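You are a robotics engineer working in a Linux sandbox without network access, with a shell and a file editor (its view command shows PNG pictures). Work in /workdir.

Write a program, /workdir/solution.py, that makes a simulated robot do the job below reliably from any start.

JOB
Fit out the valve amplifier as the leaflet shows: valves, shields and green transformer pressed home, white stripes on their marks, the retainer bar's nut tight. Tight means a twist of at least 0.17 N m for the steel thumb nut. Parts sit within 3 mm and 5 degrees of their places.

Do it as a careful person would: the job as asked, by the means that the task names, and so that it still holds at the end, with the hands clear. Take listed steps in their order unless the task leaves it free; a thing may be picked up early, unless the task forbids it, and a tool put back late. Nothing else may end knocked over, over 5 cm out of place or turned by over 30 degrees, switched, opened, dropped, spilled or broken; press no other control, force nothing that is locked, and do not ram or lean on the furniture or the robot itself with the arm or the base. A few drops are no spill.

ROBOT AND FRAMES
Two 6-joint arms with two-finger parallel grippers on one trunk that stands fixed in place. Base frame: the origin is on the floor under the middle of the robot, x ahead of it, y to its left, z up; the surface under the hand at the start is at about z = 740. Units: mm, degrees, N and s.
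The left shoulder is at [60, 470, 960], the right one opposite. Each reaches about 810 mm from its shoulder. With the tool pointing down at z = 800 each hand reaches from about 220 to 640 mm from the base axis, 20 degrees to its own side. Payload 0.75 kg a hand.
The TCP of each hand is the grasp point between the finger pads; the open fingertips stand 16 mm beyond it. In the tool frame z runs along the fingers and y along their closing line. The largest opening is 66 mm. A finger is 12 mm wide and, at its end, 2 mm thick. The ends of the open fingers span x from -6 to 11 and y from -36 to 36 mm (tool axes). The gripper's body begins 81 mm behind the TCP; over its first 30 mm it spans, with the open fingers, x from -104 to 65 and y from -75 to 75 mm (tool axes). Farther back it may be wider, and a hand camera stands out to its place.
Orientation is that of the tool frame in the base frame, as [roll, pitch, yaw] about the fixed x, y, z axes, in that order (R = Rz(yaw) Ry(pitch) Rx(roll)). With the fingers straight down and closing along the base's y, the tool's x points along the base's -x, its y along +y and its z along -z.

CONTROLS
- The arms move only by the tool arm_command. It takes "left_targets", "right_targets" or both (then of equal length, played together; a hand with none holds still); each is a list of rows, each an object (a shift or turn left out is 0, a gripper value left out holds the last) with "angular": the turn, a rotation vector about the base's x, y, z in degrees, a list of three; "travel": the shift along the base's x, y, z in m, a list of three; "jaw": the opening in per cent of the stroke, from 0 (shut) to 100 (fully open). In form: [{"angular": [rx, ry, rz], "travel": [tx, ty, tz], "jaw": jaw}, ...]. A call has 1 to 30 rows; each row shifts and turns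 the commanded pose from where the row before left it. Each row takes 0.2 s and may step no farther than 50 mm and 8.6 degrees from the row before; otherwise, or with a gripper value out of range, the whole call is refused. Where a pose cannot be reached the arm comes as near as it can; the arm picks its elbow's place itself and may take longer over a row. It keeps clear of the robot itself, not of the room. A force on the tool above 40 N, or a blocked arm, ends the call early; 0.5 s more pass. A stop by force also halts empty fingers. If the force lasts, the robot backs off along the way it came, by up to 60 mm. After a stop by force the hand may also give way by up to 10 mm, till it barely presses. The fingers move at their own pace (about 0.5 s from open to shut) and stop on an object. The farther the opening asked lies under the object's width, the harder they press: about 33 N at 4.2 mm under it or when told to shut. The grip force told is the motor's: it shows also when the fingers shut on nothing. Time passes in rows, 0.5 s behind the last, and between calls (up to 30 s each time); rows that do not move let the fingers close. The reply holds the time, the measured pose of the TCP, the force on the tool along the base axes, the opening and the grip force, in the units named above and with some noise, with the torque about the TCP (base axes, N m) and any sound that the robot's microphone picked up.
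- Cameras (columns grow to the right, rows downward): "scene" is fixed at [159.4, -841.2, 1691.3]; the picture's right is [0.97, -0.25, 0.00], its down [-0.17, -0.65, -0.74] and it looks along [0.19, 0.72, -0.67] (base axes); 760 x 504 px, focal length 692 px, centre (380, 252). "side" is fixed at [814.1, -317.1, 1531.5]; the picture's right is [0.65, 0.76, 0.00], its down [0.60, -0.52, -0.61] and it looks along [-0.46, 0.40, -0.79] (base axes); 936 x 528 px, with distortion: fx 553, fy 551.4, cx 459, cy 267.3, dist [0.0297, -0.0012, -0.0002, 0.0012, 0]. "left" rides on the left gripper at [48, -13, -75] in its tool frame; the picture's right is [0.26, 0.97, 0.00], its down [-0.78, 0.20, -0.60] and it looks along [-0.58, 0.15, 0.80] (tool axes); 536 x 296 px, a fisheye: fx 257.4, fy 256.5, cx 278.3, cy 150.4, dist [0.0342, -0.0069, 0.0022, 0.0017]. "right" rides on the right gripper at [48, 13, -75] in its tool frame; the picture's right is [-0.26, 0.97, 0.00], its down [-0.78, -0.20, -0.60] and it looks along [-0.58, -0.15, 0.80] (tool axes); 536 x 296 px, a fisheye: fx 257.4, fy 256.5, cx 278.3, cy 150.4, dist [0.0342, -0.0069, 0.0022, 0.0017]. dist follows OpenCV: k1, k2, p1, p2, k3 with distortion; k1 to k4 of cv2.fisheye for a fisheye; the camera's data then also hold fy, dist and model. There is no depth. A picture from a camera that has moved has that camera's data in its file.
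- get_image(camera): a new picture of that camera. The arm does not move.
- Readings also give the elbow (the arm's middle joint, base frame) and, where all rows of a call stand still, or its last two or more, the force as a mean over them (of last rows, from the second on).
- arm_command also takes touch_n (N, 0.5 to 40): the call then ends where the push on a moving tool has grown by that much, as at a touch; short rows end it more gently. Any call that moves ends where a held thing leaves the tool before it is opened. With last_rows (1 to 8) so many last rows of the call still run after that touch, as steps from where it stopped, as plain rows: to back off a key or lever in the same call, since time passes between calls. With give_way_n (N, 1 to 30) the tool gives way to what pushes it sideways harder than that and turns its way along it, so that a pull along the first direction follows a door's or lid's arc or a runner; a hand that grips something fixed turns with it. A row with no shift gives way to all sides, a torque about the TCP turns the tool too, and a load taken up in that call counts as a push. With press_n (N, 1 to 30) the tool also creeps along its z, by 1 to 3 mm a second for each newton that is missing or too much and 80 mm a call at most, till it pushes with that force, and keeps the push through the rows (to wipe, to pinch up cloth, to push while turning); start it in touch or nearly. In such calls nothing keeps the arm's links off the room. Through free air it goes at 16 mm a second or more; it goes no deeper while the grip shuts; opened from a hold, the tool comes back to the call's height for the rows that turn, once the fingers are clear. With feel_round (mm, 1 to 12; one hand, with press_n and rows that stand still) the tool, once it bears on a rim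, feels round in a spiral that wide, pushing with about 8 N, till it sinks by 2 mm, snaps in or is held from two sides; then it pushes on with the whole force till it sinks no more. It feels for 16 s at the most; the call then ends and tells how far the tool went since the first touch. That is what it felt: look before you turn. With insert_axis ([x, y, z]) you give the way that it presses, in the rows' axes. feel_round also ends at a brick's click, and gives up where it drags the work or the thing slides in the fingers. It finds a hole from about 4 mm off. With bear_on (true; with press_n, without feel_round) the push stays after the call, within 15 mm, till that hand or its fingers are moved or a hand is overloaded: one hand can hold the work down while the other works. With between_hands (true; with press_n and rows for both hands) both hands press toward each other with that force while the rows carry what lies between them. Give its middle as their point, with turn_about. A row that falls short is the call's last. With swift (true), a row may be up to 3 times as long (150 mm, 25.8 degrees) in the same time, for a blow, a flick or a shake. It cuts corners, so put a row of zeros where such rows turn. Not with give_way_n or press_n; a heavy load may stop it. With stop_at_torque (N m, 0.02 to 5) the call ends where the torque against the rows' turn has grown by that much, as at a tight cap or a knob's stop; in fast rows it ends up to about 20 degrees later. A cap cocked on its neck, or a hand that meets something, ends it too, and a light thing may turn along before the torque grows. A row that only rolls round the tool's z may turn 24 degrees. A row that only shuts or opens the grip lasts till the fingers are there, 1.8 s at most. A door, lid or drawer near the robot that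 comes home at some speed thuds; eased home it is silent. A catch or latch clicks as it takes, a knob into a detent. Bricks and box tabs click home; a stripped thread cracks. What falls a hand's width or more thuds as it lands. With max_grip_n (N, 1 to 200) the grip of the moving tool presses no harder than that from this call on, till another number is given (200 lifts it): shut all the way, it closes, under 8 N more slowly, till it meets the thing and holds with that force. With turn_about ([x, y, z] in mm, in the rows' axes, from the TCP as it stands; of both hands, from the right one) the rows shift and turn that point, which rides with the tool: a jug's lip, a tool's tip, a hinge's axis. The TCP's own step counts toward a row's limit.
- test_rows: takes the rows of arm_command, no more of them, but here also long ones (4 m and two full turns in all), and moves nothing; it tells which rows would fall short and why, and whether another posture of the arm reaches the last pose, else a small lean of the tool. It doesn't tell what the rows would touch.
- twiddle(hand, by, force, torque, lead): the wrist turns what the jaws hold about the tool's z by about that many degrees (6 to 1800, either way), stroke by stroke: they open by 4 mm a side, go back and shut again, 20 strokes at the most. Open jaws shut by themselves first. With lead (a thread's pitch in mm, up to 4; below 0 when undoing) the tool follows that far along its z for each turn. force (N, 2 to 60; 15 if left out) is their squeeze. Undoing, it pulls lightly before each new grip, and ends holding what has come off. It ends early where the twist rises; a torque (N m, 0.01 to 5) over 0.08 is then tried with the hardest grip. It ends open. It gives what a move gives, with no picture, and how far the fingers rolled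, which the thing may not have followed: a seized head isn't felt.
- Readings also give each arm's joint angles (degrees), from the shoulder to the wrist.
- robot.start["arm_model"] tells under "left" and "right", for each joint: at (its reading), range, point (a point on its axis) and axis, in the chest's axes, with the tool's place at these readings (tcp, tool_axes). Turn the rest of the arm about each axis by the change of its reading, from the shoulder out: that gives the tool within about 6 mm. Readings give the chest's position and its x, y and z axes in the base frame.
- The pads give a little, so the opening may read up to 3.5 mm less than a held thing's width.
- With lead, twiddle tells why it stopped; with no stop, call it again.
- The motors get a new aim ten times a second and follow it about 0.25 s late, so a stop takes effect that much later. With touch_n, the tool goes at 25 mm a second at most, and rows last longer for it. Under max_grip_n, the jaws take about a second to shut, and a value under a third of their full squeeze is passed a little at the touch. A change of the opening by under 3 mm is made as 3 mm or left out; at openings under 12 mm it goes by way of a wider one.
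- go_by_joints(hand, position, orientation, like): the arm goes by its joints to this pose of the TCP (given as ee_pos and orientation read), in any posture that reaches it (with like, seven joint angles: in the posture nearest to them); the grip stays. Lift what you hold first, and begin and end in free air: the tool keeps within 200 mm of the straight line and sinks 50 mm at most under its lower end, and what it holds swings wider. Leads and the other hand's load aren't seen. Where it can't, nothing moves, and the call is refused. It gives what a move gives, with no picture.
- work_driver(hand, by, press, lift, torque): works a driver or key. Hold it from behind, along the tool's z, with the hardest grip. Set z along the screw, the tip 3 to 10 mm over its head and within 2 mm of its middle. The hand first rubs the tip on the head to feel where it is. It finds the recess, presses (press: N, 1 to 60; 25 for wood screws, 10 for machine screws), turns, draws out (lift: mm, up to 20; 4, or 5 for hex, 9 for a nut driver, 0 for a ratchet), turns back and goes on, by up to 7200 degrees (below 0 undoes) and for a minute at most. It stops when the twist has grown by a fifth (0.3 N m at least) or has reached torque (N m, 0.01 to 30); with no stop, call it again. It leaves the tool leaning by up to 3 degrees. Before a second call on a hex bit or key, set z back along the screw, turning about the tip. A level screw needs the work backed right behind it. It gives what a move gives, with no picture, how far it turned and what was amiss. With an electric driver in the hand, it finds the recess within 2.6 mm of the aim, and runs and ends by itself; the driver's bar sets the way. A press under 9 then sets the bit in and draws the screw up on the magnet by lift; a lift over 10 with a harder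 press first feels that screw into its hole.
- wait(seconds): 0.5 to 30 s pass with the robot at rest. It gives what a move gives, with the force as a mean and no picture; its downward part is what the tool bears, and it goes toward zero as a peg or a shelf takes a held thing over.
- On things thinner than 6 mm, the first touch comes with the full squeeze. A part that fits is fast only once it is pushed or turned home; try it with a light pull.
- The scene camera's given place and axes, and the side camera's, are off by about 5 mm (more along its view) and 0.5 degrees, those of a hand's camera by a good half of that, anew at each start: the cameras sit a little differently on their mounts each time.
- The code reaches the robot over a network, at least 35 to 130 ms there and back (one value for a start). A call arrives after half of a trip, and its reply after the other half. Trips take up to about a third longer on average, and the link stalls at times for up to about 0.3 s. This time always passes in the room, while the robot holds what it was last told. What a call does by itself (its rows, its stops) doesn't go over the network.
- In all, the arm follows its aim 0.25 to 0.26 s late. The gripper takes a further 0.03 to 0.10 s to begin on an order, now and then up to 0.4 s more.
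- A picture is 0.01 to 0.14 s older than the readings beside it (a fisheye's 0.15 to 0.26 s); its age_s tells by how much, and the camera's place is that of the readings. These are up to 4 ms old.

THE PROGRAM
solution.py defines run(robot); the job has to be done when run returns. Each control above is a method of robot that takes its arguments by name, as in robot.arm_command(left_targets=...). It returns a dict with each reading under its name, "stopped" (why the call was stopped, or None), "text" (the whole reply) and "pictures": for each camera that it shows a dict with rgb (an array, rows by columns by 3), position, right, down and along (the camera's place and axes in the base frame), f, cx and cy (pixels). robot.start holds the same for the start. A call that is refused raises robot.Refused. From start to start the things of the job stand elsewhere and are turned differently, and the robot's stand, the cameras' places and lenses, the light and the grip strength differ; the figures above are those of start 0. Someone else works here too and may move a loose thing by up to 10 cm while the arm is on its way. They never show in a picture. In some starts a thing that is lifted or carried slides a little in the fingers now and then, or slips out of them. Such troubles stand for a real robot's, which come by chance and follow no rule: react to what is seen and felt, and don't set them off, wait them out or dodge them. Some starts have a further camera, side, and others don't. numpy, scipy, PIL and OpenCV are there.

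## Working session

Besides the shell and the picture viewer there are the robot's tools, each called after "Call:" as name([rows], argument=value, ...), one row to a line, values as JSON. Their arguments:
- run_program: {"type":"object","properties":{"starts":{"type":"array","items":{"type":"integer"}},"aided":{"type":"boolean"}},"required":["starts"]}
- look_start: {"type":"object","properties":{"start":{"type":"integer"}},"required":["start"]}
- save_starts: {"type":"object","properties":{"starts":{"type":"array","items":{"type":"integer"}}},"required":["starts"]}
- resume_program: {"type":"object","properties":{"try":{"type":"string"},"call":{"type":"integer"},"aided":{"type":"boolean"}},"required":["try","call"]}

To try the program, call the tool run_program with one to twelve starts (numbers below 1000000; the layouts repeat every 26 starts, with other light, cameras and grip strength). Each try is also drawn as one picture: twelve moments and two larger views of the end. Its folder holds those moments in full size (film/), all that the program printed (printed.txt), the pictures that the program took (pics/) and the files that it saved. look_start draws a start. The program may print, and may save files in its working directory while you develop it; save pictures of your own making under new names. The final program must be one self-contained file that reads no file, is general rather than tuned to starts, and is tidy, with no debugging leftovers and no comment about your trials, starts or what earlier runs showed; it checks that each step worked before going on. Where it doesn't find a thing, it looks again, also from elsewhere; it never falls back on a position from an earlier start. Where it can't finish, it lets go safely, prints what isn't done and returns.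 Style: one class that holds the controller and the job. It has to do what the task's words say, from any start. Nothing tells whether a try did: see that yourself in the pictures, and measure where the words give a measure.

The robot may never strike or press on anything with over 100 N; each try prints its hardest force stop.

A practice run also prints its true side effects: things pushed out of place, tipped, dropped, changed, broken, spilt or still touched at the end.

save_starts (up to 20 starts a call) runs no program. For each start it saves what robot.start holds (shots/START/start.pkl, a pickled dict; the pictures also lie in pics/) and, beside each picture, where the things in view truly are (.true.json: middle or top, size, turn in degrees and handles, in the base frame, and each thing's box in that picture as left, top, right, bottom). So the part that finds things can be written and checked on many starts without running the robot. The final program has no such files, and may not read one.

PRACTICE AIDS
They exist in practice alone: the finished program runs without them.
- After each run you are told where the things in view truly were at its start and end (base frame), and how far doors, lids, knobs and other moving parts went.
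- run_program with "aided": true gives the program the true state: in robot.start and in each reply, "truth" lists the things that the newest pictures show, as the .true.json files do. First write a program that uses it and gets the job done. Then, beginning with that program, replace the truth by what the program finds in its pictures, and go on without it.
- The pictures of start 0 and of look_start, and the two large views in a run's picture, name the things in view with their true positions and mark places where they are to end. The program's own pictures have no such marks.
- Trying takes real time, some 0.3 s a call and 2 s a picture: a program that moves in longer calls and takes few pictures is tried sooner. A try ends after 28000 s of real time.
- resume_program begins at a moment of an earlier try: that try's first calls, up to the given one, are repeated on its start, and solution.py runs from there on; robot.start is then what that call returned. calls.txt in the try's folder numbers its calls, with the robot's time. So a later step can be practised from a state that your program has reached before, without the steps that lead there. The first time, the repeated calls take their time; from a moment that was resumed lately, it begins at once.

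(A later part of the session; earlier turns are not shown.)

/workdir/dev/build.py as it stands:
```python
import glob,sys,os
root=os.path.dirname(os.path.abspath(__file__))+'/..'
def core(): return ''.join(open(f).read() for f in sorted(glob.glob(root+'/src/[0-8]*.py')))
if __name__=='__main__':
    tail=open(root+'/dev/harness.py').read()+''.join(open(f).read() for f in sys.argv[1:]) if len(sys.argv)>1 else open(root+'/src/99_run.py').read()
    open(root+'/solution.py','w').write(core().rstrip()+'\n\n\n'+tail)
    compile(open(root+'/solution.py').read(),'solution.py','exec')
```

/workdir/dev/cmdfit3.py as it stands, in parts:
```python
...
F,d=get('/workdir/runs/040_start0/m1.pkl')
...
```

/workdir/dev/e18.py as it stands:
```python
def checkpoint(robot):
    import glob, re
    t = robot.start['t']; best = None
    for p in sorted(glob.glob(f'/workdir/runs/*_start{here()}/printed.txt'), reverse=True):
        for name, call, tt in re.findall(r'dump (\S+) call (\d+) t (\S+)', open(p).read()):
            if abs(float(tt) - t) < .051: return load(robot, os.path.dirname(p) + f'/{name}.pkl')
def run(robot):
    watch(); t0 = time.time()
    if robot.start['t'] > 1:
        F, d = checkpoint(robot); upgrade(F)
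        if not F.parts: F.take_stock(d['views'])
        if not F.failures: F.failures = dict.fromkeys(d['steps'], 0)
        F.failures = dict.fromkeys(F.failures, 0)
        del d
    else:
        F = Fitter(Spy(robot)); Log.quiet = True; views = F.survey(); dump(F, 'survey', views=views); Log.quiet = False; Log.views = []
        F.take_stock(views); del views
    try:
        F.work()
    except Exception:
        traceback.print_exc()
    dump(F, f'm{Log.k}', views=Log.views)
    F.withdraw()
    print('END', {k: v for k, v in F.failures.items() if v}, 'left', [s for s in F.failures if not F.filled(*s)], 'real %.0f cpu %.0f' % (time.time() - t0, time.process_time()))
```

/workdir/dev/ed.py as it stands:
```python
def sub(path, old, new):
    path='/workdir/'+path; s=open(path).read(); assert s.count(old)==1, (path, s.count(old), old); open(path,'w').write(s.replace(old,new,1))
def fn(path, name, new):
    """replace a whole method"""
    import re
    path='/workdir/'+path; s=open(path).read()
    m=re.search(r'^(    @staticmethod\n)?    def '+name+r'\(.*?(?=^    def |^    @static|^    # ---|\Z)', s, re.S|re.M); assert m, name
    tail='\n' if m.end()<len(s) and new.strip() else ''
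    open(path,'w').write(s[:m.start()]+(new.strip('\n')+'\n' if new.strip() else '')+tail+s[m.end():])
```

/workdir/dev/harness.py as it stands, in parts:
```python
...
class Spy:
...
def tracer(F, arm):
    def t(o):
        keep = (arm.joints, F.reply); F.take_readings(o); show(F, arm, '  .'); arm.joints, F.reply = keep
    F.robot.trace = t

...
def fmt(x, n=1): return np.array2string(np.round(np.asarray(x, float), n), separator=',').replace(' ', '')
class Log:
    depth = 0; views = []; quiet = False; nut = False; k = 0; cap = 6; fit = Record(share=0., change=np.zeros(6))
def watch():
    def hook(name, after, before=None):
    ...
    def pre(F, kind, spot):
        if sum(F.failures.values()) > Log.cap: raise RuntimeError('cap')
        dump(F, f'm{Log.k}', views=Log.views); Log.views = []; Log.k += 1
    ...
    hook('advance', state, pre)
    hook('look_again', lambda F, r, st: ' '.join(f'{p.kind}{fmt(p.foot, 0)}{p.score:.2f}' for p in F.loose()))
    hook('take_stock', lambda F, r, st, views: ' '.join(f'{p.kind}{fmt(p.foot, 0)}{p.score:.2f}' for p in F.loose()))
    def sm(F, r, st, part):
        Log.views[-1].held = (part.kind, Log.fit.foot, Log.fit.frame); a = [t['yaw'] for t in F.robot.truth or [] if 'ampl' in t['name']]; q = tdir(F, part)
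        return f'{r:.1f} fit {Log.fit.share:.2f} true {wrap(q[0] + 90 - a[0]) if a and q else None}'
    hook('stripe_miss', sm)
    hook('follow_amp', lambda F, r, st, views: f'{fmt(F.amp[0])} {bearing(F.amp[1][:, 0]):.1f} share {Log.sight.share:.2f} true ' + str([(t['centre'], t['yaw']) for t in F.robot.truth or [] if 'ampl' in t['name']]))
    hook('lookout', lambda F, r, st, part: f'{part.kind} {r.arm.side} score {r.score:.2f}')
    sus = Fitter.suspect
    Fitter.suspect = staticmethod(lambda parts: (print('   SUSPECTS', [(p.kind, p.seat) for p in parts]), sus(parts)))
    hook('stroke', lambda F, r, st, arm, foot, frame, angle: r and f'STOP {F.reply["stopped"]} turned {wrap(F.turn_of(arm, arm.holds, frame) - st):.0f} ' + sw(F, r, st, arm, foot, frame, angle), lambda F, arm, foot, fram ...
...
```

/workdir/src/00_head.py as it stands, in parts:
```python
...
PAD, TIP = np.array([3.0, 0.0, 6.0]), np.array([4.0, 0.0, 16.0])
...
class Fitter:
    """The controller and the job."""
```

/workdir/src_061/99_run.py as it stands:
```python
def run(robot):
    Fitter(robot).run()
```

```bash
cd /workdir; cat src/10_arm.py; grep -n "TIP\|SLIDE\|SKEWS\|BAY_HALF" src/00_head.py; grep -n "def find_rack" -A45 src/35_parts.py
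```

```text
    # ---------------------------------------------------------------- kinematics

    def make_arm(self, side):
        sign = -1.0 if side == "left" else 1.0
        return Record(side=side, sign=sign, shoulder=np.array([60.0, -470.0 * sign, 960.0]), error=np.zeros(15), mount=None, tips=[],
                      joints=None, aim=None, slid=np.zeros(6), gap=STROKE, holds=None, view=None, amp=None, grey=np.full(3, 140.0, np.float32))

    @staticmethod
    def forward(arm, joints):
        """Tool place and axes, and a point and the axis of each joint."""
        axes, place, points, directions = np.eye(3), arm.shoulder, [], []
        links = ((0, 0, 0), (60.0, 0, 300.0), (0, 0, FOREARM), (0, 0, 0), (0, 0, 0), (0, 0, HAND))
        for angle, axis, link in zip(joints, (2, 1, 1, 2, 1, 2), links):
            sign = arm.sign if axis == 2 else 1.0
            points.append(place)
            directions.append(sign * axes[:, axis])
            axes = axes @ spin(axis, sign * angle)
            place = place + axes @ link
        return place, axes, np.array(points), np.array(directions)

    @staticmethod
    def inverse(arm, place, axes, near=None):
        """Joint angles for one tool pose or many, with the wrist turned as `near` has it, and the stretch."""
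        wrist = place - axes[..., 2] * HAND - arm.shoulder
        stretch = np.linalg.norm(wrist, axis=-1)
        span = np.minimum(stretch, UPPER_ARM + FOREARM - 0.01)
        lift = np.degrees(np.arccos((UPPER_ARM ** 2 + span ** 2 - FOREARM ** 2) / (2 * UPPER_ARM * span)))
        bend = np.degrees(np.arccos((span ** 2 - UPPER_ARM ** 2 - FOREARM ** 2) / (2 * UPPER_ARM * FOREARM)))
        shoulder = np.degrees(np.arccos(wrist[..., 2] / stretch)) - lift - ELBOW_BEND
        elbow = bend + ELBOW_BEND
        rest = np.swapaxes(spin(2, bearing(wrist)) @ spin(1, shoulder + elbow), -1, -2) @ axes
        roll = arm.sign * bearing(rest[..., 2])
        pitch = np.degrees(np.arccos(np.clip(rest[..., 2, 2], -1, 1)))
        turn = arm.sign * np.degrees(np.arctan2(rest[..., 2, 1], -rest[..., 2, 0]))
        flip = np.abs(wrap(roll - (0.0 if near is None else near[3]))) > (135.0 if near is None else 90.0)
        joints = [arm.sign * bearing(wrist), shoulder, elbow, wrap(roll + 180 * flip), np.where(flip, -pitch, pitch), wrap(turn + 180 * flip)]
        return np.stack(joints, -1), stretch

    def levers(self, arm, joints):
        """How far the weight of the hand bears on the shoulder, elbow and wrist, in m beyond the usual."""
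        place, _, points, directions = self.forward(arm, joints)
        lever = -np.cross(directions, place - points)[:, 2] / 1000.0
        return lever[[1, 2, 4]] - (0.55, 0.35, 0.08)

    def offsets(self, arm, joints):
        """What the joints truly stand at, less what they read."""
        offsets = arm.error[:6].copy()
        offsets[[1, 2, 4]] += arm.error[6:9] * self.levers(arm, joints)
        return offsets

    def tool_pose(self, arm, joints=None):
        joints = arm.joints if joints is None else joints
        return self.forward(arm, joints + self.offsets(arm, joints))[:2]

    def joints_for(self, arm, place, axes, near=None):
        joints = self.inverse(arm, place, axes, near)[0]
        return joints - self.offsets(arm, joints - arm.error[:6])

    # ---------------------------------------------------------------- motion

    def take_readings(self, reply):
        for arm in self.arms.values():
            read = np.delete(np.array(reply[arm.side + "_joint angles"], float), 2)
            axes = Rotation.from_euler("xyz", reply[arm.side + "_orientation"], degrees=True).as_matrix()
            fine = self.inverse(arm, np.array(reply[arm.side + "_ee_pos"], float), axes, read)[0]
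            arm.joints = fine if np.abs(fine - read).max() < 2.0 else read
            arm.gap = reply[arm.side + "_gripper_width"]
            arm.aim = arm.joints if arm.aim is None else arm.aim
        self.reply = reply

    def commanded(self, arm, aim):
        """The pose to ask for, so that the joints aim at these angles in spite of their sag."""
        place, axes, points, directions = self.forward(arm, aim)
        sag = -SAG * np.cross(directions, place - 80.0 * axes[:, 2] - points)[:, 2] / 1000.0
        sag[1] -= 1.78 * np.cross(directions[1], points[2] - points[1])[2] / 1000.0
        return self.forward(arm, aim - sag)[:2]

    def send(self, arm, aims, jaw=None, rest=0, **options):
        """Carries the motors' aim through these joint angles; tells why the arm stopped early, if so."""
        rows, aim = [], arm.aim
        before = self.commanded(arm, aim)
        for aim in aims:
            after = self.commanded(arm, aim)
            shift, turn = after[0] - before[0], untwist(after[1] @ before[1].T)
            parts = int(max(np.linalg.norm(shift) / 49.0, np.linalg.norm(turn) / 8.5)) + 1
            rows += [{"travel": (shift / parts / 1000.0).tolist(), "angular": (turn / parts).tolist()} for _ in range(parts)]
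            before, arm.slid = after, np.zeros(6)
        rows += [{"travel": [0.0, 0.0, 0.0]} for _ in range(rest)]
        if jaw is not None:
            rows[0]["jaw"] = float(np.clip(100.0 * jaw / STROKE, 0.0, 100.0))
        for first in range(0, len(rows), 30):
            self.take_readings(self.robot.arm_command(**{arm.side + "_targets": rows[first:first + 30]}, **options))
            self.listen(arm)
            short = max(map(float, re.findall(r"short by ([\d.]+) mm", self.reply["text"])), default=0.0)
            if self.reply["stopped"] or short > 4.0:
                arm.aim = arm.joints
                return self.reply["stopped"] or "out of reach"
        arm.aim = aim
        return None

    def listen(self, arm):
        """Keeps account by ear: a pop casts doubt on the fitted parts near the hand; a snap takes that back, or else tells that the held part is home."""
        for sound in re.findall("snap|pop", " ".join(re.findall("heard.*", self.reply["text"]))):
            if sound == "pop":
                place, axes = self.tool_pose(arm)
                hand = place + np.vstack([self.finger_cloud(arm.gap), self.body, *([arm.holds.cloud] if arm.holds else [])]) @ axes.T
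                fitted = [part for part in self.parts if (part.home or part.others is not None) and STAGES[part.kind] < 2 and not self.cover_of(part)]
                near = self.by_distance(hand, fitted, 14.0)
                self.pops.append([(part, part.home, part.others) for part in near[:1]])
                self.suspect(near)
            elif self.pops:
                for part, home, others in self.pops.pop():
                    part.home, part.others = home, others
            elif arm.holds and arm.holds.seat:
                arm.holds.home, arm.holds.others = arm.holds.seat, None

    def by_distance(self, points, parts, most):
        """The parts that come this close to some points, the nearest first."""
        gaps = [self.distance(points, [part.solid]).min() for part in parts]
        return [parts[index] for index in np.argsort(gaps) if gaps[index] < most]

    @staticmethod
    def suspect(parts):
        """Has the first of these parts pressed again; the others follow if it turns out to be still in."""
        if parts:
            parts[0].home, parts[0].others = None, parts[1:]

    def cover_of(self, part):
        """The shield that is fast over a small valve, if any."""
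        shields = (other for other in self.parts if other.kind == "shield" and (other.home or other.others is not None))
        return next((shield for shield in shields if part.kind == "small" and shield.seat == part.seat), None)

    def follow(self, arm, path, **options):
        """Moves through these joint angles in free air, leading each joint by its friction."""
        self.feel_trail(arm)
        start = last = arm.joints
        lead = np.where((arm.slid != 0) & ~FELT, arm.slid, np.clip(arm.aim - start, -FRICTION, FRICTION))
        arm.aim, aims = np.where(FELT | bool(arm.holds and arm.holds.seat), arm.aim, start + lead), []
        for joints in path:
            moves = np.abs(joints - last) > (0.02, 0.06, 0.06, 0.06, 0.06, 0.1)
            lead = np.where(moves, np.sign(joints - last) * FRICTION, lead)
            last = np.where(moves, joints, last)
            aims.append(last + lead)
        stopped = self.send(arm, aims, **options)
        if stopped:
            raise Trouble(f"the {arm.side} arm was stopped: {stopped}")
        arm.slid = lead * ((np.abs(arm.joints - start) > 0.3) & (np.sign(arm.joints - start) == np.sign(lead)))

    def straight(self, arm, place, axes, step=20.0, start=None):
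        """Joint angles along a straight line of the tool."""
        joints = arm.joints if start is None else start
        here, now = self.tool_pose(arm, joints)
        turn = untwist(axes @ now.T)
        count = int(max(np.linalg.norm(place - here) / step, np.linalg.norm(turn) / 6.0)) + 1
        path = []
        for share in np.arange(1, count + 1) / count:
            joints = self.joints_for(arm, here + share * (place - here), twist(share * turn) @ now, joints)
            path.append(joints)
        return path

    def swing(self, arm, goal, start=None):
        """Joint angles from here to a goal, all joints together, easing in and out."""
        start = arm.joints if start is None else start
        way = np.linalg.norm(self.forward(arm, goal)[0] - self.forward(arm, start)[0])
        count = int(max(way / 35.0, np.max(np.abs(goal - start) / (5, 5, 7, 10, 7, 9)))) + 2
        shares = np.arange(1, count + 1) / count
        return [start + (goal - start) * share for share in shares - 0.06 * np.sin(2 * np.pi * shares)]

    def move(self, arm, place, axes, step=20.0, **options):
        self.follow(arm, self.straight(arm, place, axes, step), **options)

    def spot(self, arm, point=PAD):
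        """Where a point of the tool frame is now."""
        place, axes = self.tool_pose(arm)
        return place + axes @ point

    def slopes(self, arm, spot):
        """How far a spot that rides with the hand goes for a degree of each joint."""
        _, _, points, directions = self.forward(arm, arm.joints + self.offsets(arm, arm.joints))
        return np.radians(np.cross(directions, spot - points).T)

    def fine_change(self, arm, spot, shift):
        """Joint changes that shift a spot a little, with the sticky elbow held still."""
        slopes = self.slopes(arm, spot) * (1, 1, 0, 1, 1, 0)
        return np.linalg.solve(slopes.T @ slopes + np.diag([0.05, 0.05, 1, 0.2, 0.05, 1]), slopes.T @ shift)

    def held_up(self, arm):
        self.relax(arm)
        return Trouble(f"the {arm.side} hand is held up by something")

    def settle(self, arm, point, goal, within=1.2, height=1.8):
        """Brings a point of the tool frame to rest near a goal in free air."""
        before = np.inf
        for attempt in range(5):
            place, axes = self.tool_pose(arm)
            miss = goal - place - axes @ point
            if np.hypot(*miss[:2]) < within + 0.2 * attempt and abs(miss[2]) < height + 0.2 * attempt:
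                return
            if np.linalg.norm(miss) > max(11.0, 0.7 * before):
                raise self.held_up(arm)
            before = np.linalg.norm(miss) if np.linalg.norm(miss) > 5.0 else np.inf
            if np.isfinite(before):
                self.move(arm, place + miss, axes, 8.0, rest=2)
            else:
                self.follow(arm, [arm.joints + self.fine_change(arm, goal, miss * (0.8, 0.8, abs(miss[2]) > 0.7 * height))], rest=1)

    def aim_over(self, arm, point, goal):
        """Brings a point to where the shoulder alone leads it down to a goal; as the joints stick, each try takes a run-up."""
        aim = np.where(RUN_UP > 0, arm.joints + FRICTION, arm.aim)
        for attempt in range(9):
            here = self.spot(arm, point)
            slopes = self.slopes(arm, here)
            level = np.eye(3) - np.outer(slopes[:, 1], UP) / slopes[2, 1]
            miss, slopes = level @ (goal - here), level @ slopes * (RUN_UP > 0)
            if np.linalg.norm(miss) < 0.6 + 0.07 * attempt:
                return
            if attempt > 2 and np.linalg.norm(miss) > 5.5:
                raise self.held_up(arm)
            change = np.linalg.solve(slopes.T @ slopes + np.diag([0.5, 1, 1, 0.2, 0.1, 1]), slopes.T @ miss)
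            aim = aim + change * (0.5 if attempt else 0.8)
            self.send(arm, [aim - RUN_UP * share for share in (1.0, 0.5, 0.0)], rest=1)

    def set_jaw(self, arm, gap, rest=3):
        self.send(arm, [], jaw=gap, rest=rest)

    # ---------------------------------------------------------------- touch

    def strain(self, arm, spot, force):
        """How far the joints give when the arm pushes down on a spot with this force."""
        return np.degrees(self.slopes(arm, spot)).T @ (-UP * force) / 1000.0 / STIFFNESS

    def bearing_on(self, arm, spot, joints, force):
        """The aim at which the arm, held at these angles, pushes down on a spot with this force."""
        return joints + self.strain(arm, spot, force) + FRICTION * (0, 1, 0, 0, 0, 0)

    def relax(self, arm, push=0.0):
        """Takes the strain off the arm, but for this share of the shoulder's friction, downward."""
        self.feel_trail(arm)
        aim = arm.joints + push * FRICTION * np.eye(6)[1]
        if np.abs(aim - arm.aim).max() > 0.1:
            self.send(arm, [aim], rest=1)

    def lower(self, arm, point, goal, axes):
        """Lets a point of the hand down to just over a goal in stages; tells whether nothing held it up."""
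        while self.spot(arm, point)[2] > goal[2] + 5.0:
            stage = np.append(goal[:2], max(self.spot(arm, point)[2] - 15.0, goal[2] + 2.5))
            self.move(arm, stage - axes @ point, axes, 6.0, rest=2)
            if self.spot(arm, point)[2] > stage[2] + 5.0 and self.touch_down(arm, point, stage + 3.0 * UP) > 2.0:
                self.relax(arm)
                return False
        return True

    def feel_trail(self, arm):
        """Blends what their torques tell of the shoulder's and the elbow's aim into what is believed of it."""
        place, axes, points, directions = self.forward(arm, arm.joints)
        mean = None if self.reply.get("stopped") else self.reply.get(arm.side + "_mean force")
        force = np.array(mean or self.reply[arm.side + "_force"], float)
        torques = self.reply[arm.side + "_torque"] + np.cross(place - HAND * axes[:, 2] - points, force) / 1000.0
        news = arm.joints - np.sum(torques * directions, axis=1) / STIFFNESS - arm.aim
        bend = news[2] - 0.7 * np.clip(news[2], -0.4, 0.4)
        lift = news[1] + SHOULDER_ZERO + 0.5 * bend
        arm.aim = arm.aim + (0.0, 0.45 * np.clip(lift, -0.5, 0.5) + lift - np.clip(lift, -0.9, 0.9) - 0.5 * bend, bend, 0.0, 0.0, 0.0)

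    def touch_down(self, arm, point, goal, steer=True):
        """Lets a point of the hand sink toward a goal with a light push at most; gives the height that is left."""
        step, sinking = 5.0, 2.0
        for _ in range(12):
            here = self.spot(arm, point)
            if here[2] < goal[2] + 0.5:
                break
            self.feel_trail(arm)
            change = np.eye(6)[1] * (step - sinking * steer) / -self.slopes(arm, here)[2, 1]
            change += steer * self.fine_change(arm, here, np.append(np.clip(goal - here, -1.5, 1.5)[:2], -sinking))
            self.send(arm, [np.where(np.abs(change) > 0.02, arm.joints + change + np.sign(change) * FRICTION, arm.aim)], rest=2)
            sunk = here[2] - self.spot(arm, point)[2]
            if sunk < 0.8 and step > 5.0:
                break
            step, sinking = (5.0, min(0.7 * sunk, 4.0)) if sunk > 0.8 else (9.0, 0.5)
        return self.spot(arm, point)[2] - goal[2]

    def seek(self, arm, point, goal, widest):
        """Slides a lightly pressed point round a goal in a widening spiral; tells whether it dropped."""
        here = self.spot(arm, point)
        base, bias = arm.joints + self.fine_change(arm, here, (goal - here) * (1, 1, 0) - 2.0 * UP), np.zeros(3)
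        for first in range(1, int(10 * widest) - 8, 2):
            steps = np.arange(first, first + 2.0)
            spots = (0.8 + 0.1 * steps)[:, None] * compass(30.0 * steps)
            changes = [self.fine_change(arm, here, spot + bias) for spot in spots]
            self.send(arm, [self.bearing_on(arm, here, base + change + 0.8 * np.sign(change) * FRICTION * (1, 0, 0, 1, 1, 0), 2.0) for change in changes])
            if self.spot(arm, point)[2] < here[2] - 1.8:
                self.relax(arm, 1.0)
                return True
            bias = np.clip(bias + 0.25 * (goal + spots[-1] - self.spot(arm, point)) * (1, 1, 0), -3.0, 3.0)
        return False

    def hop(self, arm, point, goal):
        """Lets a point sink past a goal; from a rim it is lifted and set down on the likeliest spot not yet tried. Tells whether it got by."""
        cells, target, still = goal + self.grid(*[np.arange(-2.4, 2.5, 0.3)] * 2, 0.0), goal, 0
        chance = np.exp(-0.7 * np.sum((cells - goal) ** 2, axis=-1))
        for _ in range(64):
            here = self.spot(arm, point)
            if here[2] < goal[2] - 4.5:
                return True
            if still == 2:
                chance *= 1.0 - 0.8 * np.exp(-2.0 * np.sum((cells - here)[..., :2] ** 2, axis=-1))
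                target = cells.reshape(-1, 3)[ndimage.gaussian_filter(chance, 1.0).argmax()]
            self.feel_trail(arm)
            miss, rise = (target - here) * (1, 1, 0) * (still != 1), 2.0 if still == 2 else -4.0
            aim = arm.aim + self.fine_change(arm, here, 0.6 * miss / max(np.linalg.norm(miss), 1.0))
            aim[1] = arm.joints[1] + rise / self.slopes(arm, here)[2, 1] - np.sign(rise) * FRICTION[1]
            self.send(arm, [aim], rest=2)
            still = 0 if self.spot(arm, point)[2] < here[2] - 0.6 else (still + 1) % 3
        return False

    def sink(self, arm, point, level):
        self.touch_down(arm, point, np.append(self.spot(arm, point)[:2], level))

    def land(self, arm, point, mouth, depth, enough):
        """Feels a point of the held part into a mouth, also before and behind it, which the camera tells worst; tells whether it sank enough."""
        ahead, rim = compass(bearing(self.tool_pose(arm)[1][:, 1]) - 90.0), mouth[2]
        for attempt, offset in enumerate((0.0, -3.0, 3.0, 0.0, -5.5, 5.5)):
            if attempt:
                place, axes = self.tool_pose(arm)
                self.move(arm, place + (rim + 5.0 - self.spot(arm, point)[2]) * UP, axes, 6.0, rest=2)
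            goal = np.append((mouth + offset * ahead)[:2], rim)
            self.aim_over(arm, point, goal)
            self.touch_down(arm, point, goal - 3.5 * UP, False)
            rim = max(rim, self.spot(arm, point)[2])
            if self.spot(arm, point)[2] < rim - 2.6:
                self.sink(arm, point, rim - depth)
            if self.spot(arm, point)[2] > rim - enough and self.seek(arm, point, goal, 2.4):
                self.sink(arm, point, rim - depth)
            if self.spot(arm, point)[2] < rim - enough:
                return True
        return False

    def press(self, arm, home):
        """Pushes the held part straight down ever harder, till it is heard to be home, begins to lean, or no more is allowed."""
        base, part = arm.joints, arm.holds
        start = self.spot(arm, part.inside[0])
        for force in (6.0, 10.0, 13.0, 16.0, 19.0, 22.0, 25.0, 28.0):
            place = self.spot(arm, part.inside[0])
            if part.home or place[2] < home[2] - 7.0 or np.hypot(*(place - start)[:2]) > 2.6 or self.send(arm, [self.bearing_on(arm, home, base, force)], rest=2):
                break
        if not part.home:
            self.relax(arm, 0.8)
29:PAD, TIP = np.array([3.0, 0.0, 6.0]), np.array([4.0, 0.0, 16.0])
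64:BAR_HALF, BAY_HALF = 56.0, 215.0
71:SKEWS = np.array([-200.0, 200.0, -400.0, 400.0])
73:AMP_SLIDE, RACK_SLIDE = 24.0, 40.0
218:    def find_rack(self, views):
219-        racks = self.candidates(views, "rack", (self.front + 50.0, self.back - 50.0), (self.middle - 220.0, self.middle + 220.0), False, self.amp_solids())
220-        for rack in sorted((rack for rack in racks if rack.score > 0.55), key=lambda rack: -rack.score)[:1]:
221-            self.rack[:3] = (*rack.foot[:2], bearing(rack.frame[:, 0]))
222-
223-    def find_neighbours(self, views):
224-        """Finds how high the things of the neighbouring bays stand."""
225-        xs, ys, zs = (FIELD_LOW[axis] + FIELD_STEP * np.arange(FIELD_SIZE[axis]) for axis in range(3))
226-        beside = np.abs(np.abs(ys - self.middle) - BAY_HALF - 110.0) < 90.0
227-        taken = np.zeros(FIELD_SIZE, bool)
228-        taken[:, beside, 0] = ((xs > self.front + 10.0) & (xs < self.back))[:, None]
229-        for level in np.flatnonzero(zs < TABLE + 110.0)[1:]:
230-            cells = self.grid(xs, ys[beside], zs[level])[taken[:, beside, level - 1]]
231-            stays = np.zeros(taken[:, beside, level].shape, bool)
232-            stays[taken[:, beside, level - 1]] = self.consensus(views, "vivid", cells, 0.2) > 0.3
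233-            taken[:, beside, level] = ndimage.binary_opening(stays, np.ones((3, 3)))
234-        taken[..., 0] = False
235-        self.field = (ndimage.distance_transform_edt(~taken) * FIELD_STEP - FIELD_STEP / 2).astype(np.float32)
236-
237-    def beside(self, points):
238-        """From each point to the things of the neighbouring bays."""
239-        cells = np.clip(np.rint((points - FIELD_LOW) / FIELD_STEP), 0, np.array(FIELD_SIZE) - 1).astype(np.int16)
240-        return self.field[cells[..., 0], cells[..., 1], cells[..., 2]]
241-
242-    def stripe_signs(self, views, kind, foot, frame, solids):
243-        """For each degree round a keyed part's own axes: how much it looks like the stripe, and how well it is seen."""
244-        angles = np.arange(360.0)
245-        total, weight = np.zeros(360), np.zeros(360)
246-        for view in views:
247-            for radii, heights, flank, square in STRIPES[kind]:
248-                points = foot + (np.array(radii)[..., None] * compass(angles)[:, None] + np.array(heights)[..., None] * UP) @ frame.T
249-                normals = (compass(angles) if np.ndim(heights) else np.tile(UP, (360, 1))) @ frame.T
250-                pixels, middles = self.project(view, points), points.mean(1)
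251-                facing = np.sum(normals * unit((view.place - middles) @ (np.eye(3) - np.ndim(heights) * np.outer(frame[:, 2], frame[:, 2]))), axis=1)
252-                shade = self.sample(self.layer(view, "white" if kind == "large" else "green"), pixels) * (1.0 if kind == "large" else -1.0)
253-                inside = ndimage.uniform_filter1d(shade, 7, axis=0, mode="wrap")
254-                ridge = np.quantile(inside - np.maximum(np.roll(shade, flank, 0), np.roll(shade, -flank, 0)), 0.35, axis=1)
255-                width = np.linalg.norm(np.roll(pixels, 6, 0) - np.roll(pixels, -6, 0), axis=2).mean(1)
256-                seen = (self.sample(self.layer(view, "open"), pixels).min(1) > 0.99) & (facing > square) & self.in_sight(view.place, middles, solids, 2.5)
257-                trust = seen * np.clip(width / 6.0 - 0.25, 0.0, 1.0) * np.clip(np.linalg.norm(pixels[:, 0] - pixels[:, -1], axis=1) / 12.0, 0.0, 1.0)
258-                total += trust * np.clip(ridge, -0.05, 0.3)
259-                weight += trust
260-        return total, weight
```

```bash
cd /workdir/dev; export PYTHONPATH=$PYTHONPATH:.; python3 - <<'E'
from ed import *
sub('dev/harness.py',"    hook('lookout',","""    def sl(F, r, st, push):
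        F.robot.get_image(camera='side'); w = 'ampl' if push.heavy else 'rack'
        return f'==== {push.arm.side} heavy {push.heavy} merit {push.merit:.1f} tip {fmt(push.place + push.axes @ TIP, 0)} shift {fmt(push.shift)} drift {fmt(push.drift)} turn {push.turn:.1f} true ' + str([(t['centre'], t['yaw']) for t in st + (F.robot.truth or []) if w in t['name']])
    def sl0(F, push):
        F.robot.get_image(camera='side'); return list(F.robot.truth or [])
    hook('slide', sl, sl0)
    hook('find_rack', lambda F, r, st, views: f'{fmt(F.rack[:3])} true ' + str([(t['centre'], t['yaw']) for t in F.robot.truth or [] if 'rack' in t['name']]))
    hook('lookout',""")
sub('dev/harness.py',"if sum(F.failures.values()) > Log.cap: raise","if sum(F.failures.values()) > Log.cap or Log.k >= Log.most: raise")
sub('dev/harness.py',"cap = 6;","cap = 6; most = 999;")
E
cat > e19.py <<'E'
Log.most = 2
_slide = Fitter.slide
def traced(F, push):
    tracer(F, push.arm)
    try: _slide(F, push)
    finally: F.robot.trace = None
Fitter.slide = traced
E
python3 build.py e18.py e19.py; ls ../runs/064_start32 | head -40; grep "dump" ../runs/064_start32/printed.txt
```

```text
calls.txt
film
film.png
m0.pkl
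m1.pkl
m10.pkl
m11.pkl
m12.pkl
m13.pkl
m2.pkl
m3.pkl
m4.pkl
m5.pkl
m6.pkl
m7.pkl
m8.pkl
m9.pkl
pics
printed.txt
solution.py
survey.pkl
dump survey call 67 t 81.0
dump m0 call 67 t 81.0
dump m1 call 78 t 147.2
dump m2 call 125 t 227.1
dump m3 call 172 t 295.1
dump m4 call 201 t 365.9
dump m5 call 240 t 443.6
dump m6 call 274 t 517.5
dump m7 call 310 t 588.5
dump m8 call 311 t 620.6
dump m9 call 311 t 620.6
dump m10 call 311 t 620.6
dump m11 call 311 t 620.6
dump m12 call 311 t 620.6
dump m13 call 311 t 620.6
```

Call:
resume_program(try="064_start32", call=67, aided=true)

```text
start 32: the program ran to its end; ended at 276 s after 122 calls; force stops 0; side effects: none; picture: runs/065_start32/film.png
truly, at the start (base frame, mm): valve amplifier middle [526.0, 155.0, 822.0], turned -85.0 degrees; retainer bar middle [341.0, -123.0, 756.0], turned -88.0 degrees; large valve middle [647.0, 65.0, 787.0], turned 175.0 degrees; large valve middle [313.0, 41.0, 787.0], turned -3.0 degrees; small valve middle [611.0, -5.0, 750.0], turned 80.0 degrees; small valve middle [406.0, -135.0, 750.0], turned 92.0 degrees; small valve middle [394.0, -23.0, 751.0], turned 39.0 degrees; green transformer middle [449.0, -80.0, 781.0], turned -73.0 degrees; valve shield middle [368.0, 260.0, 773.0], turned 15.0 degrees; valve shield middle [349.0, 184.0, 773.0], turned 149.0 degrees; valve shield middle [403.0, 75.0, 773.0], turned 41.0 degrees; steel thumb nut middle [362.0, 26.0, 747.0], turned 74.0 degrees; orange block middle [460.0, 313.0, 765.0], turned -94.0 degrees; teal block middle [460.0, 387.0, 777.0], turned -98.0 degrees; short cream block middle [380.0, 313.0, 752.0], turned -90.0 degrees; tall brown block middle [540.0, 387.0, 790.0], turned -97.0 degrees
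truly, at the end (base frame, mm): valve amplifier middle [526.0, 155.0, 822.0], turned -85.0 degrees; retainer bar middle [341.0, -123.0, 756.0], turned -88.0 degrees; large valve middle [647.0, 65.0, 787.0], turned 175.0 degrees; large valve middle [313.0, 41.0, 787.0], turned -3.0 degrees; small valve middle [611.0, -5.0, 750.0], turned 80.0 degrees; small valve middle [406.0, -135.0, 750.0], turned 92.0 degrees; small valve middle [394.0, -23.0, 751.0], turned 39.0 degrees; green transformer middle [449.0, -80.0, 781.0], turned -73.0 degrees; valve shield middle [368.0, 260.0, 773.0], turned 15.0 degrees; valve shield middle [349.0, 184.0, 773.0], turned 149.0 degrees; valve shield middle [403.0, 75.0, 773.0], turned 41.0 degrees; steel thumb nut middle [362.0, 26.0, 747.0], turned 74.0 degrees; teal block middle [460.0, 387.0, 777.0], turned -98.0 degrees; short cream block middle [380.0, 387.0, 752.0], turned -97.0 degrees; tall brown block middle [540.0, 387.0, 790.0], turned -97.0 degrees; short cream block middle [380.0, 313.0, 752.0], turned -90.0 degrees
.6 roll -0.7 head 43.6 F [  1.8 -25.2   6.2] tq 2.9 -0.6 Tz -0.15 Tt -0.07 gap 0.0 23.1  stops so far: 1
  .        #178 t260.8 pad [557.62  34.49 783.64] lean 49.7 roll -0.7 head 43.5 F [  9.8 -19.6   7.8] tq 3.4 0.5 Tz -0.30 Tt 0.07 gap 0.0 22.3  stops so far: 1
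  .        #179 t262.1 pad [557.47  34.47 783.47] lean 49.7 roll -0.8 head 43.4 F [  5.  -28.6   5.1] tq 2.5 -0.7 Tz -0.15 Tt 0.07 gap 0.0 22.8  stops so far: 1
   STOPPED 180 stopped in row 4 (right hand): the arm was blocked (hand on something outside); the comman
  .        #180 t263.3 pad [558.17  33.09 782.12] lean 49.6 roll -0.7 head 43.5 F [0.6 0.1 0.9] tq 0.3 0.1 Tz -0.05 Tt 0.04 gap 0.0 23.1 stopped in row 4 (right hand): the arm was blocked (hand on something outside); the commanded pose is now the measured one stops so far: 2
  .        #181 t264.3 pad [558.06  33.09 782.22] lean 49.6 roll -0.6 head 43.5 F [ 0.2  1.9 -1.4] tq -0.5 0.0 Tz 0.03 Tt -0.04 gap 0.0 23.0  stops so far: 2
  .        #182 t265.4 pad [561.75  29.87 782.54] lean 49.6 roll -0.5 head 43.6 F [ 2.9  3.7 -1.4] tq -1.0 -0.1 Tz -0.03 Tt -0.00 gap 0.0 22.7  stops so far: 2
  .        #183 t267.2 pad [561.38  27.32 830.6 ] lean 48.8 roll -0.7 head 43.4 F [-2.3 -2.6 -8.6] tq -4.4 -2.5 Tz 0.01 Tt -0.03 gap 0.0 22.5  stops so far: 2
  #184 slide(24) ==== right heavy True merit 4.0 tip [575.,27.,776.] shift [-25.4,25.5,0.] drift [-10.7,19.6,0.] turn -3.3 true [([526.0, 155.0, 822.0], -85.0), ([526.0, 155.0, 822.0], -85.0), ([829.0, -25.0, 873.0], -93.0)]
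  #184 advance(96) state vaam:822/-85
Traceback (most recent call last):
  File "solution.py", line 2606, in run
    F.work()
    ~~~~~~^^
  File "solution.py", line 2285, in work
    self.advance(*step)
    ~~~~~~~~~~~~^^^^^^^
  File "solution.py", line 2490, in g
    n = getattr(self.robot, 'n', 0); st = before(self, *a, **k) if before else None
                                          ~~~~~~^^^^^^^^^^^^^^^
  File "solution.py", line 2548, in pre
    if sum(F.failures.values()) > Log.cap or Log.k >= Log.most: raise RuntimeError('cap')
                                                                ^^^^^^^^^^^^^^^^^^^^^^^^^
RuntimeError: cap
dump m2 call 184 t 267.2
END {} left [('large', (74.0, 41.0)), ('green', (80.0, -41.0)), ('small', (26.0, -41.0)), ('small', (-78.0, -41.0)), ('small', (-26.0, -41.0)), ('large', (0.0, 41.0)), ('shield', (26.0, -41.0)), ('shield', (-78.0, -41.0)), ('shield', (-26.0, -41.0)), ('bar', (37.0, 41.0)), ('nut', (37.0, 41.0))] real 289 cpu 69
```

```bash
cd /workdir; cut -c1-220 runs/065_start32/printed.txt | head -90
```

```text
  #67 find_rack(0) [526.5,-66.3,171.4] true []
  #67 read_stripe(0) doubt 6.2 dir -165.2 true (-163.0, 0)
  #67 read_stripe(0) doubt 5.2 dir -93.4 true (-93.0, 0)
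  #67 read_stripe(0) doubt 45.0 dir -4.0 true (85.0, 0)
  #67 take_stock(0) bar[341.,-128.,750.]1.00 green[448.,-86.,751.]1.16 large[313.,38.,740.]1.11 large[648.,58.,740.]0.83 shield[404.,71.,739.]1.20 shield[351.,181.,739.]1.11 shield[370.,256.,739.]1.07 small[379.,-140.,74
dump m0 call 67 t 81.0
  .        #69 t112.6 pad [ 361.64 -439.18 1072.8 ] lean 9.5 roll -2.5 head 1.0 F [ 0.7 -0.6 -3.4] tq -0.8 -0.7 Tz 0.04 Tt -0.01 gap 0.0 26.1  
  .        #70 t116.8 pad [570.24  23.14 828.64] lean 50.8 roll -0.0 head 45.4 F [-15.5 -16.1   4. ] tq 1.9 -2.0 Tz 0.03 Tt 0.04 gap 0.0 25.9  
  .        #71 t118.3 pad [569.64  23.55 814.7 ] lean 50.2 roll 0.3 head 44.7 F [-17.2 -15.8   4.8] tq 2.4 -1.7 Tz 0.01 Tt -0.06 gap 0.0 25.8  
  .        #72 t119.8 pad [570.03  22.28 800.44] lean 49.9 roll -0.2 head 44.9 F [-13.3 -10.8   6.4] tq 2.8 -1.0 Tz 0.04 Tt -0.05 gap 0.0 26.2  
  .        #73 t121.4 pad [569.43  22.08 785.58] lean 50.0 roll -0.2 head 44.8 F [-12.4 -10.5   5.7] tq 2.2 -1.2 Tz 0.08 Tt -0.06 gap 0.0 25.9  
  .        #74 t123.9 pad [559.39  33.77 784.87] lean 50.2 roll -0.1 head 43.4 F [-12.  -24.6   6. ] tq 2.7 -1.7 Tz -0.02 Tt 0.02 gap 0.0 25.8  
  .        #75 t125.3 pad [559.31  33.94 784.87] lean 50.1 roll -0.1 head 43.5 F [ -7.9 -21.2   6.3] tq 2.9 -1.1 Tz -0.14 Tt 0.07 gap 0.0 25.3  
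  .        #76 t126.6 pad [559.03  33.99 784.87] lean 49.9 roll -0.2 head 43.5 F [-12.3 -29.5   6.1] tq 2.6 -2.2 Tz -0.07 Tt -0.08 gap 0.0 25.3  
  .        #77 t128.0 pad [559.01  34.2  784.86] lean 49.9 roll -0.2 head 43.6 F [ -1.1 -18.5   6.6] tq 2.7 -0.6 Tz -0.17 Tt -0.13 gap 0.0 25.7  
  .        #78 t129.3 pad [559.01  34.3  784.57] lean 49.9 roll -0.1 head 43.4 F [ -1.8 -24.6   7.9] tq 3.6 -0.6 Tz -0.20 Tt 0.05 gap 0.0 25.9  
  .        #79 t130.7 pad [559.04  34.38 784.48] lean 49.9 roll -0.3 head 43.5 F [  6.2 -17.    7.2] tq 3.1 0.3 Tz -0.24 Tt 0.01 gap 0.0 25.2  
  .        #80 t132.0 pad [559.03  34.51 784.48] lean 50.0 roll -0.2 head 43.5 F [  1.7 -24.2   8. ] tq 3.5 -0.5 Tz -0.21 Tt -0.10 gap 0.0 25.3  
  .        #81 t133.4 pad [558.94  34.5  784.39] lean 50.0 roll -0.3 head 43.5 F [  9.1 -19.9   4.7] tq 2.4 0.2 Tz -0.19 Tt 0.06 gap 0.0 26.0  
  .        #82 t134.8 pad [558.95  34.61 784.29] lean 50.1 roll -0.3 head 43.5 F [ 14.3 -15.4   6.6] tq 3.1 1.0 Tz -0.25 Tt 0.04 gap 0.0 25.7  
  .        #83 t136.2 pad [558.65  34.55 783.58] lean 49.8 roll -0.4 head 43.7 F [ -1.8 -34.7   5.9] tq 2.6 -1.7 Tz -0.08 Tt -0.10 gap 0.0 26.0  
   STOPPED 84 stopped in row 4 (right hand): the arm was blocked; the commanded pose is now the measured
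  .        #84 t137.3 pad [559.06  33.03 782.72] lean 49.7 roll -0.3 head 43.2 F [-2.4 -4.1  1.5] tq 0.5 -0.4 Tz -0.02 Tt 0.02 gap 0.0 25.7 stopped in row 4 (right hand): the arm was blocked; the commanded pose is now th
  .        #85 t138.3 pad [559.13  32.95 782.8 ] lean 49.7 roll -0.1 head 43.1 F [ 0.3  1.3 -2.2] tq -1.0 -0.3 Tz 0.04 Tt -0.05 gap 0.0 26.2  stops so far: 1
  .        #86 t139.4 pad [563.48  28.7  782.59] lean 49.6 roll -0.1 head 43.5 F [-10.   -9.8   0.2] tq -0.0 -1.5 Tz 0.05 Tt -0.05 gap 0.0 25.2  stops so far: 1
  .        #87 t141.2 pad [564.77  28.44 838.4 ] lean 49.8 roll -0.1 head 43.5 F [ 7.7  8.9 -7.3] tq -3.9 -0.3 Tz 0.00 Tt -0.04 gap 0.0 25.9  stops so far: 1
  #88 slide(21) ==== right heavy True merit 4.0 tip [575.,27.,776.] shift [-25.4,25.5,0.] drift [-10.7,19.6,0.] turn -3.3 true [([526.0, 155.0, 822.0], -85.0), ([526.0, 155.0, 822.0], -85.0), ([829.0, -25.0, 873.0], -93.
  #88 advance(21) state vaam:822/-85
dump m1 call 88 t 141.2
  #160 follow_amp(0) [526.4,149.3,790.] -85.4 share 0.85 true [([526.0, 155.0, 822.0], -85.0)]
  #160 find_rack(0) [527.2,-66.6,171.6] true []
  #160 confirm(0) v25 score 1.09 moved [-0.6,0.1,0.5] z 750.7 tilt [0.1,-0.2]
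  #160 confirm(0) v26 score 1.20 moved [0.1,-0.3,-0.3] z 750.9 tilt [-0.2,0.4]
  #160 confirm(0) v25 score 1.06 moved [-0.,-0.1,0.5] z 740.1 tilt [0.1,0.1]
  #160 confirm(0) v31 score 0.83 moved [0.3,0.,-0.3] z 739.3 tilt [-0.1,-0.3]
  #160 confirm(0) v26 score 1.19 moved [-0.,-0.,-0.3] z 739.0 tilt [0.3,0.1]
  #160 confirm(0) v31 score 1.23 moved [-0.3,-0.7,0.1] z 739.0 tilt [0.2,0.9]
  #160 confirm(0) v31 score 1.11 moved [-0.3,-0.4,0.1] z 739.5 tilt [0.2,0.5]
  #160 confirm(0) v25 score 0.77 moved [-0.5,-0.,-1.2] z 747.8 tilt [57.3,-0.1]
  #160 confirm(0) v31 score 0.77 moved [-0.2,-0.6,0.5] z 753.7 tilt [56.5,-8.2]
  #160 confirm(0) v25 score 0.77 moved [1.5,0.3,-2.9] z 748.0 tilt [33.8,-46.3]
  #160 confirm(0) v25 score 1.15 moved [-0.1,-0.2,-0.2] z 738.6 tilt [0.1,0.1]
  #160 look_again(72) bar[340.,-128.,751.]1.09 green[449.,-86.,751.]1.20 large[313.,38.,740.]1.06 large[648.,58.,739.]0.83 shield[404.,71.,739.]1.19 shield[351.,180.,739.]1.23 shield[370.,256.,740.]1.11 small[379.,-140.,
  .        #162 t235.1 pad [ 366.56 -430.49 1072.77] lean 9.7 roll 0.3 head -0.1 F [7.4 2.  0.2] tq -2.0 0.3 Tz -0.05 Tt 0.05 gap 0.0 22.7  stops so far: 1
  .        #163 t239.2 pad [569.36  21.7  829.31] lean 50.4 roll -0.1 head 44.8 F [-17.7 -16.4   4.2] tq 2.1 -2.2 Tz 0.04 Tt 0.03 gap 0.0 22.3  stops so far: 1
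  .        #164 t240.8 pad [570.15  23.81 817.38] lean 50.5 roll 0.3 head 44.9 F [-19.6 -15.3   3.2] tq 1.8 -2.1 Tz 0.01 Tt -0.04 gap 0.0 22.1  stops so far: 1
  .        #165 t242.3 pad [570.53  20.56 802.03] lean 49.7 roll -0.1 head 44.7 F [-17.  -16.6   5.5] tq 2.5 -1.8 Tz 0.03 Tt 0.03 gap 0.0 22.7  stops so far: 1
  .        #166 t244.1 pad [570.48  23.04 789.93] lean 50.5 roll 0.1 head 45.0 F [-13.4  -9.9   5.7] tq 2.2 -1.2 Tz 0.07 Tt -0.07 gap 0.0 22.7  stops so far: 1
  .        #167 t245.2 pad [570.76  23.   789.87] lean 50.5 roll -0.3 head 44.9 F [-6.2 -6.6  4. ] tq 2.3 0.2 Tz -0.10 Tt 0.07 gap 0.0 22.8  stops so far: 1
  .        #168 t246.4 pad [568.55  23.55 788.02] lean 50.0 roll 0.3 head 45.0 F [-10.3  -8.1   4.7] tq 2.5 -0.2 Tz -0.01 Tt -0.06 gap 0.0 22.9  stops so far: 1
  .        #169 t247.5 pad [569.7   22.61 784.84] lean 50.2 roll 0.3 head 44.9 F [-6.2 -3.3  4.6] tq 1.9 -0.1 Tz 0.05 Tt -0.03 gap 0.0 23.2  stops so far: 1
  .        #170 t250.0 pad [558.37  33.77 784.33] lean 49.9 roll -0.2 head 43.2 F [-14.2 -26.    6.8] tq 3.0 -1.9 Tz -0.09 Tt 0.09 gap 0.0 22.6  stops so far: 1
  .        #171 t251.4 pad [558.43  34.04 784.35] lean 49.9 roll -0.5 head 43.3 F [-13.6 -27.    8. ] tq 3.7 -1.6 Tz -0.05 Tt -0.01 gap 0.0 22.5  stops so far: 1
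  .        #172 t252.7 pad [558.38  34.16 784.22] lean 49.9 roll -0.5 head 43.5 F [ -5.3 -20.1   6.4] tq 3.1 -0.6 Tz -0.05 Tt -0.10 gap 0.0 22.8  stops so far: 1
  .        #173 t254.1 pad [558.19  34.23 784.12] lean 49.8 roll -0.5 head 43.5 F [  3.1 -14.1   5.9] tq 2.9 0.4 Tz -0.17 Tt -0.08 gap 0.0 22.6  stops so far: 1
  .        #174 t255.4 pad [558.09  34.23 783.72] lean 49.8 roll -0.5 head 43.5 F [  2.  -19.5   6.5] tq 3.1 -0.1 Tz -0.19 Tt 0.04 gap 0.0 22.7  stops so far: 1
  .        #175 t256.7 pad [558.01  34.32 783.74] lean 49.8 roll -0.5 head 43.4 F [  0.8 -23.    6.7] tq 3.3 -0.3 Tz -0.18 Tt 0.03 gap 0.0 22.7  stops so far: 1
  .        #176 t258.1 pad [557.61  34.39 783.43] lean 49.7 roll -0.8 head 43.7 F [ -3.2 -28.6   7.4] tq 3.5 -0.9 Tz -0.11 Tt -0.09 gap 0.0 23.3  stops so far: 1
  .        #177 t259.4 pad [557.5   34.38 783.62] lean 49.6 roll -0.7 head 43.6 F [  1.8 -25.2   6.2] tq 2.9 -0.6 Tz -0.15 Tt -0.07 gap 0.0 23.1  stops so far: 1
  .        #178 t260.8 pad [557.62  34.49 783.64] lean 49.7 roll -0.7 head 43.5 F [  9.8 -19.6   7.8] tq 3.4 0.5 Tz -0.30 Tt 0.07 gap 0.0 22.3  stops so far: 1
  .        #179 t262.1 pad [557.47  34.47 783.47] lean 49.7 roll -0.8 head 43.4 F [  5.  -28.6   5.1] tq 2.5 -0.7 Tz -0.15 Tt 0.07 gap 0.0 22.8  stops so far: 1
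   STOPPED 180 stopped in row 4 (right hand): the arm was blocked (hand on something outside); the comman
  .        #180 t263.3 pad [558.17  33.09 782.12] lean 49.6 roll -0.7 head 43.5 F [0.6 0.1 0.9] tq 0.3 0.1 Tz -0.05 Tt 0.04 gap 0.0 23.1 stopped in row 4 (right hand): the arm was blocked (hand on something outside); the
  .        #181 t264.3 pad [558.06  33.09 782.22] lean 49.6 roll -0.6 head 43.5 F [ 0.2  1.9 -1.4] tq -0.5 0.0 Tz 0.03 Tt -0.04 gap 0.0 23.0  stops so far: 2
  .        #182 t265.4 pad [561.75  29.87 782.54] lean 49.6 roll -0.5 head 43.6 F [ 2.9  3.7 -1.4] tq -1.0 -0.1 Tz -0.03 Tt -0.00 gap 0.0 22.7  stops so far: 2
  .        #183 t267.2 pad [561.38  27.32 830.6 ] lean 48.8 roll -0.7 head 43.4 F [-2.3 -2.6 -8.6] tq -4.4 -2.5 Tz 0.01 Tt -0.03 gap 0.0 22.5  stops so far: 2
  #184 slide(24) ==== right heavy True merit 4.0 tip [575.,27.,776.] shift [-25.4,25.5,0.] drift [-10.7,19.6,0.] turn -3.3 true [([526.0, 155.0, 822.0], -85.0), ([526.0, 155.0, 822.0], -85.0), ([829.0, -25.0, 873.0], -93
  #184 advance(96) state vaam:822/-85
Traceback (most recent call last):
  File "solution.py", line 2606, in run
    F.work()
    ~~~~~~^^
  File "solution.py", line 2285, in work
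    self.advance(*step)
    ~~~~~~~~~~~~^^^^^^^
  File "solution.py", line 2490, in g
    n = getattr(self.robot, 'n', 0); st = before(self, *a, **k) if before else None
                                          ~~~~~~^^^^^^^^^^^^^^^
  File "solution.py", line 2548, in pre
    if sum(F.failures.values()) > Log.cap or Log.k >= Log.most: raise RuntimeError('cap')
                                                                ^^^^^^^^^^^^^^^^^^^^^^^^^
RuntimeError: cap
dump m2 call 184 t 267.2
END {} left [('large', (74.0, 41.0)), ('green', (80.0, -41.0)), ('small', (26.0, -41.0)), ('small', (-78.0, -41.0)), ('small', (-26.0, -41.0)), ('large', (0.0, 41.0)), ('shield', (26.0, -41.0)), ('shield', (-78.0, -41.0)
```

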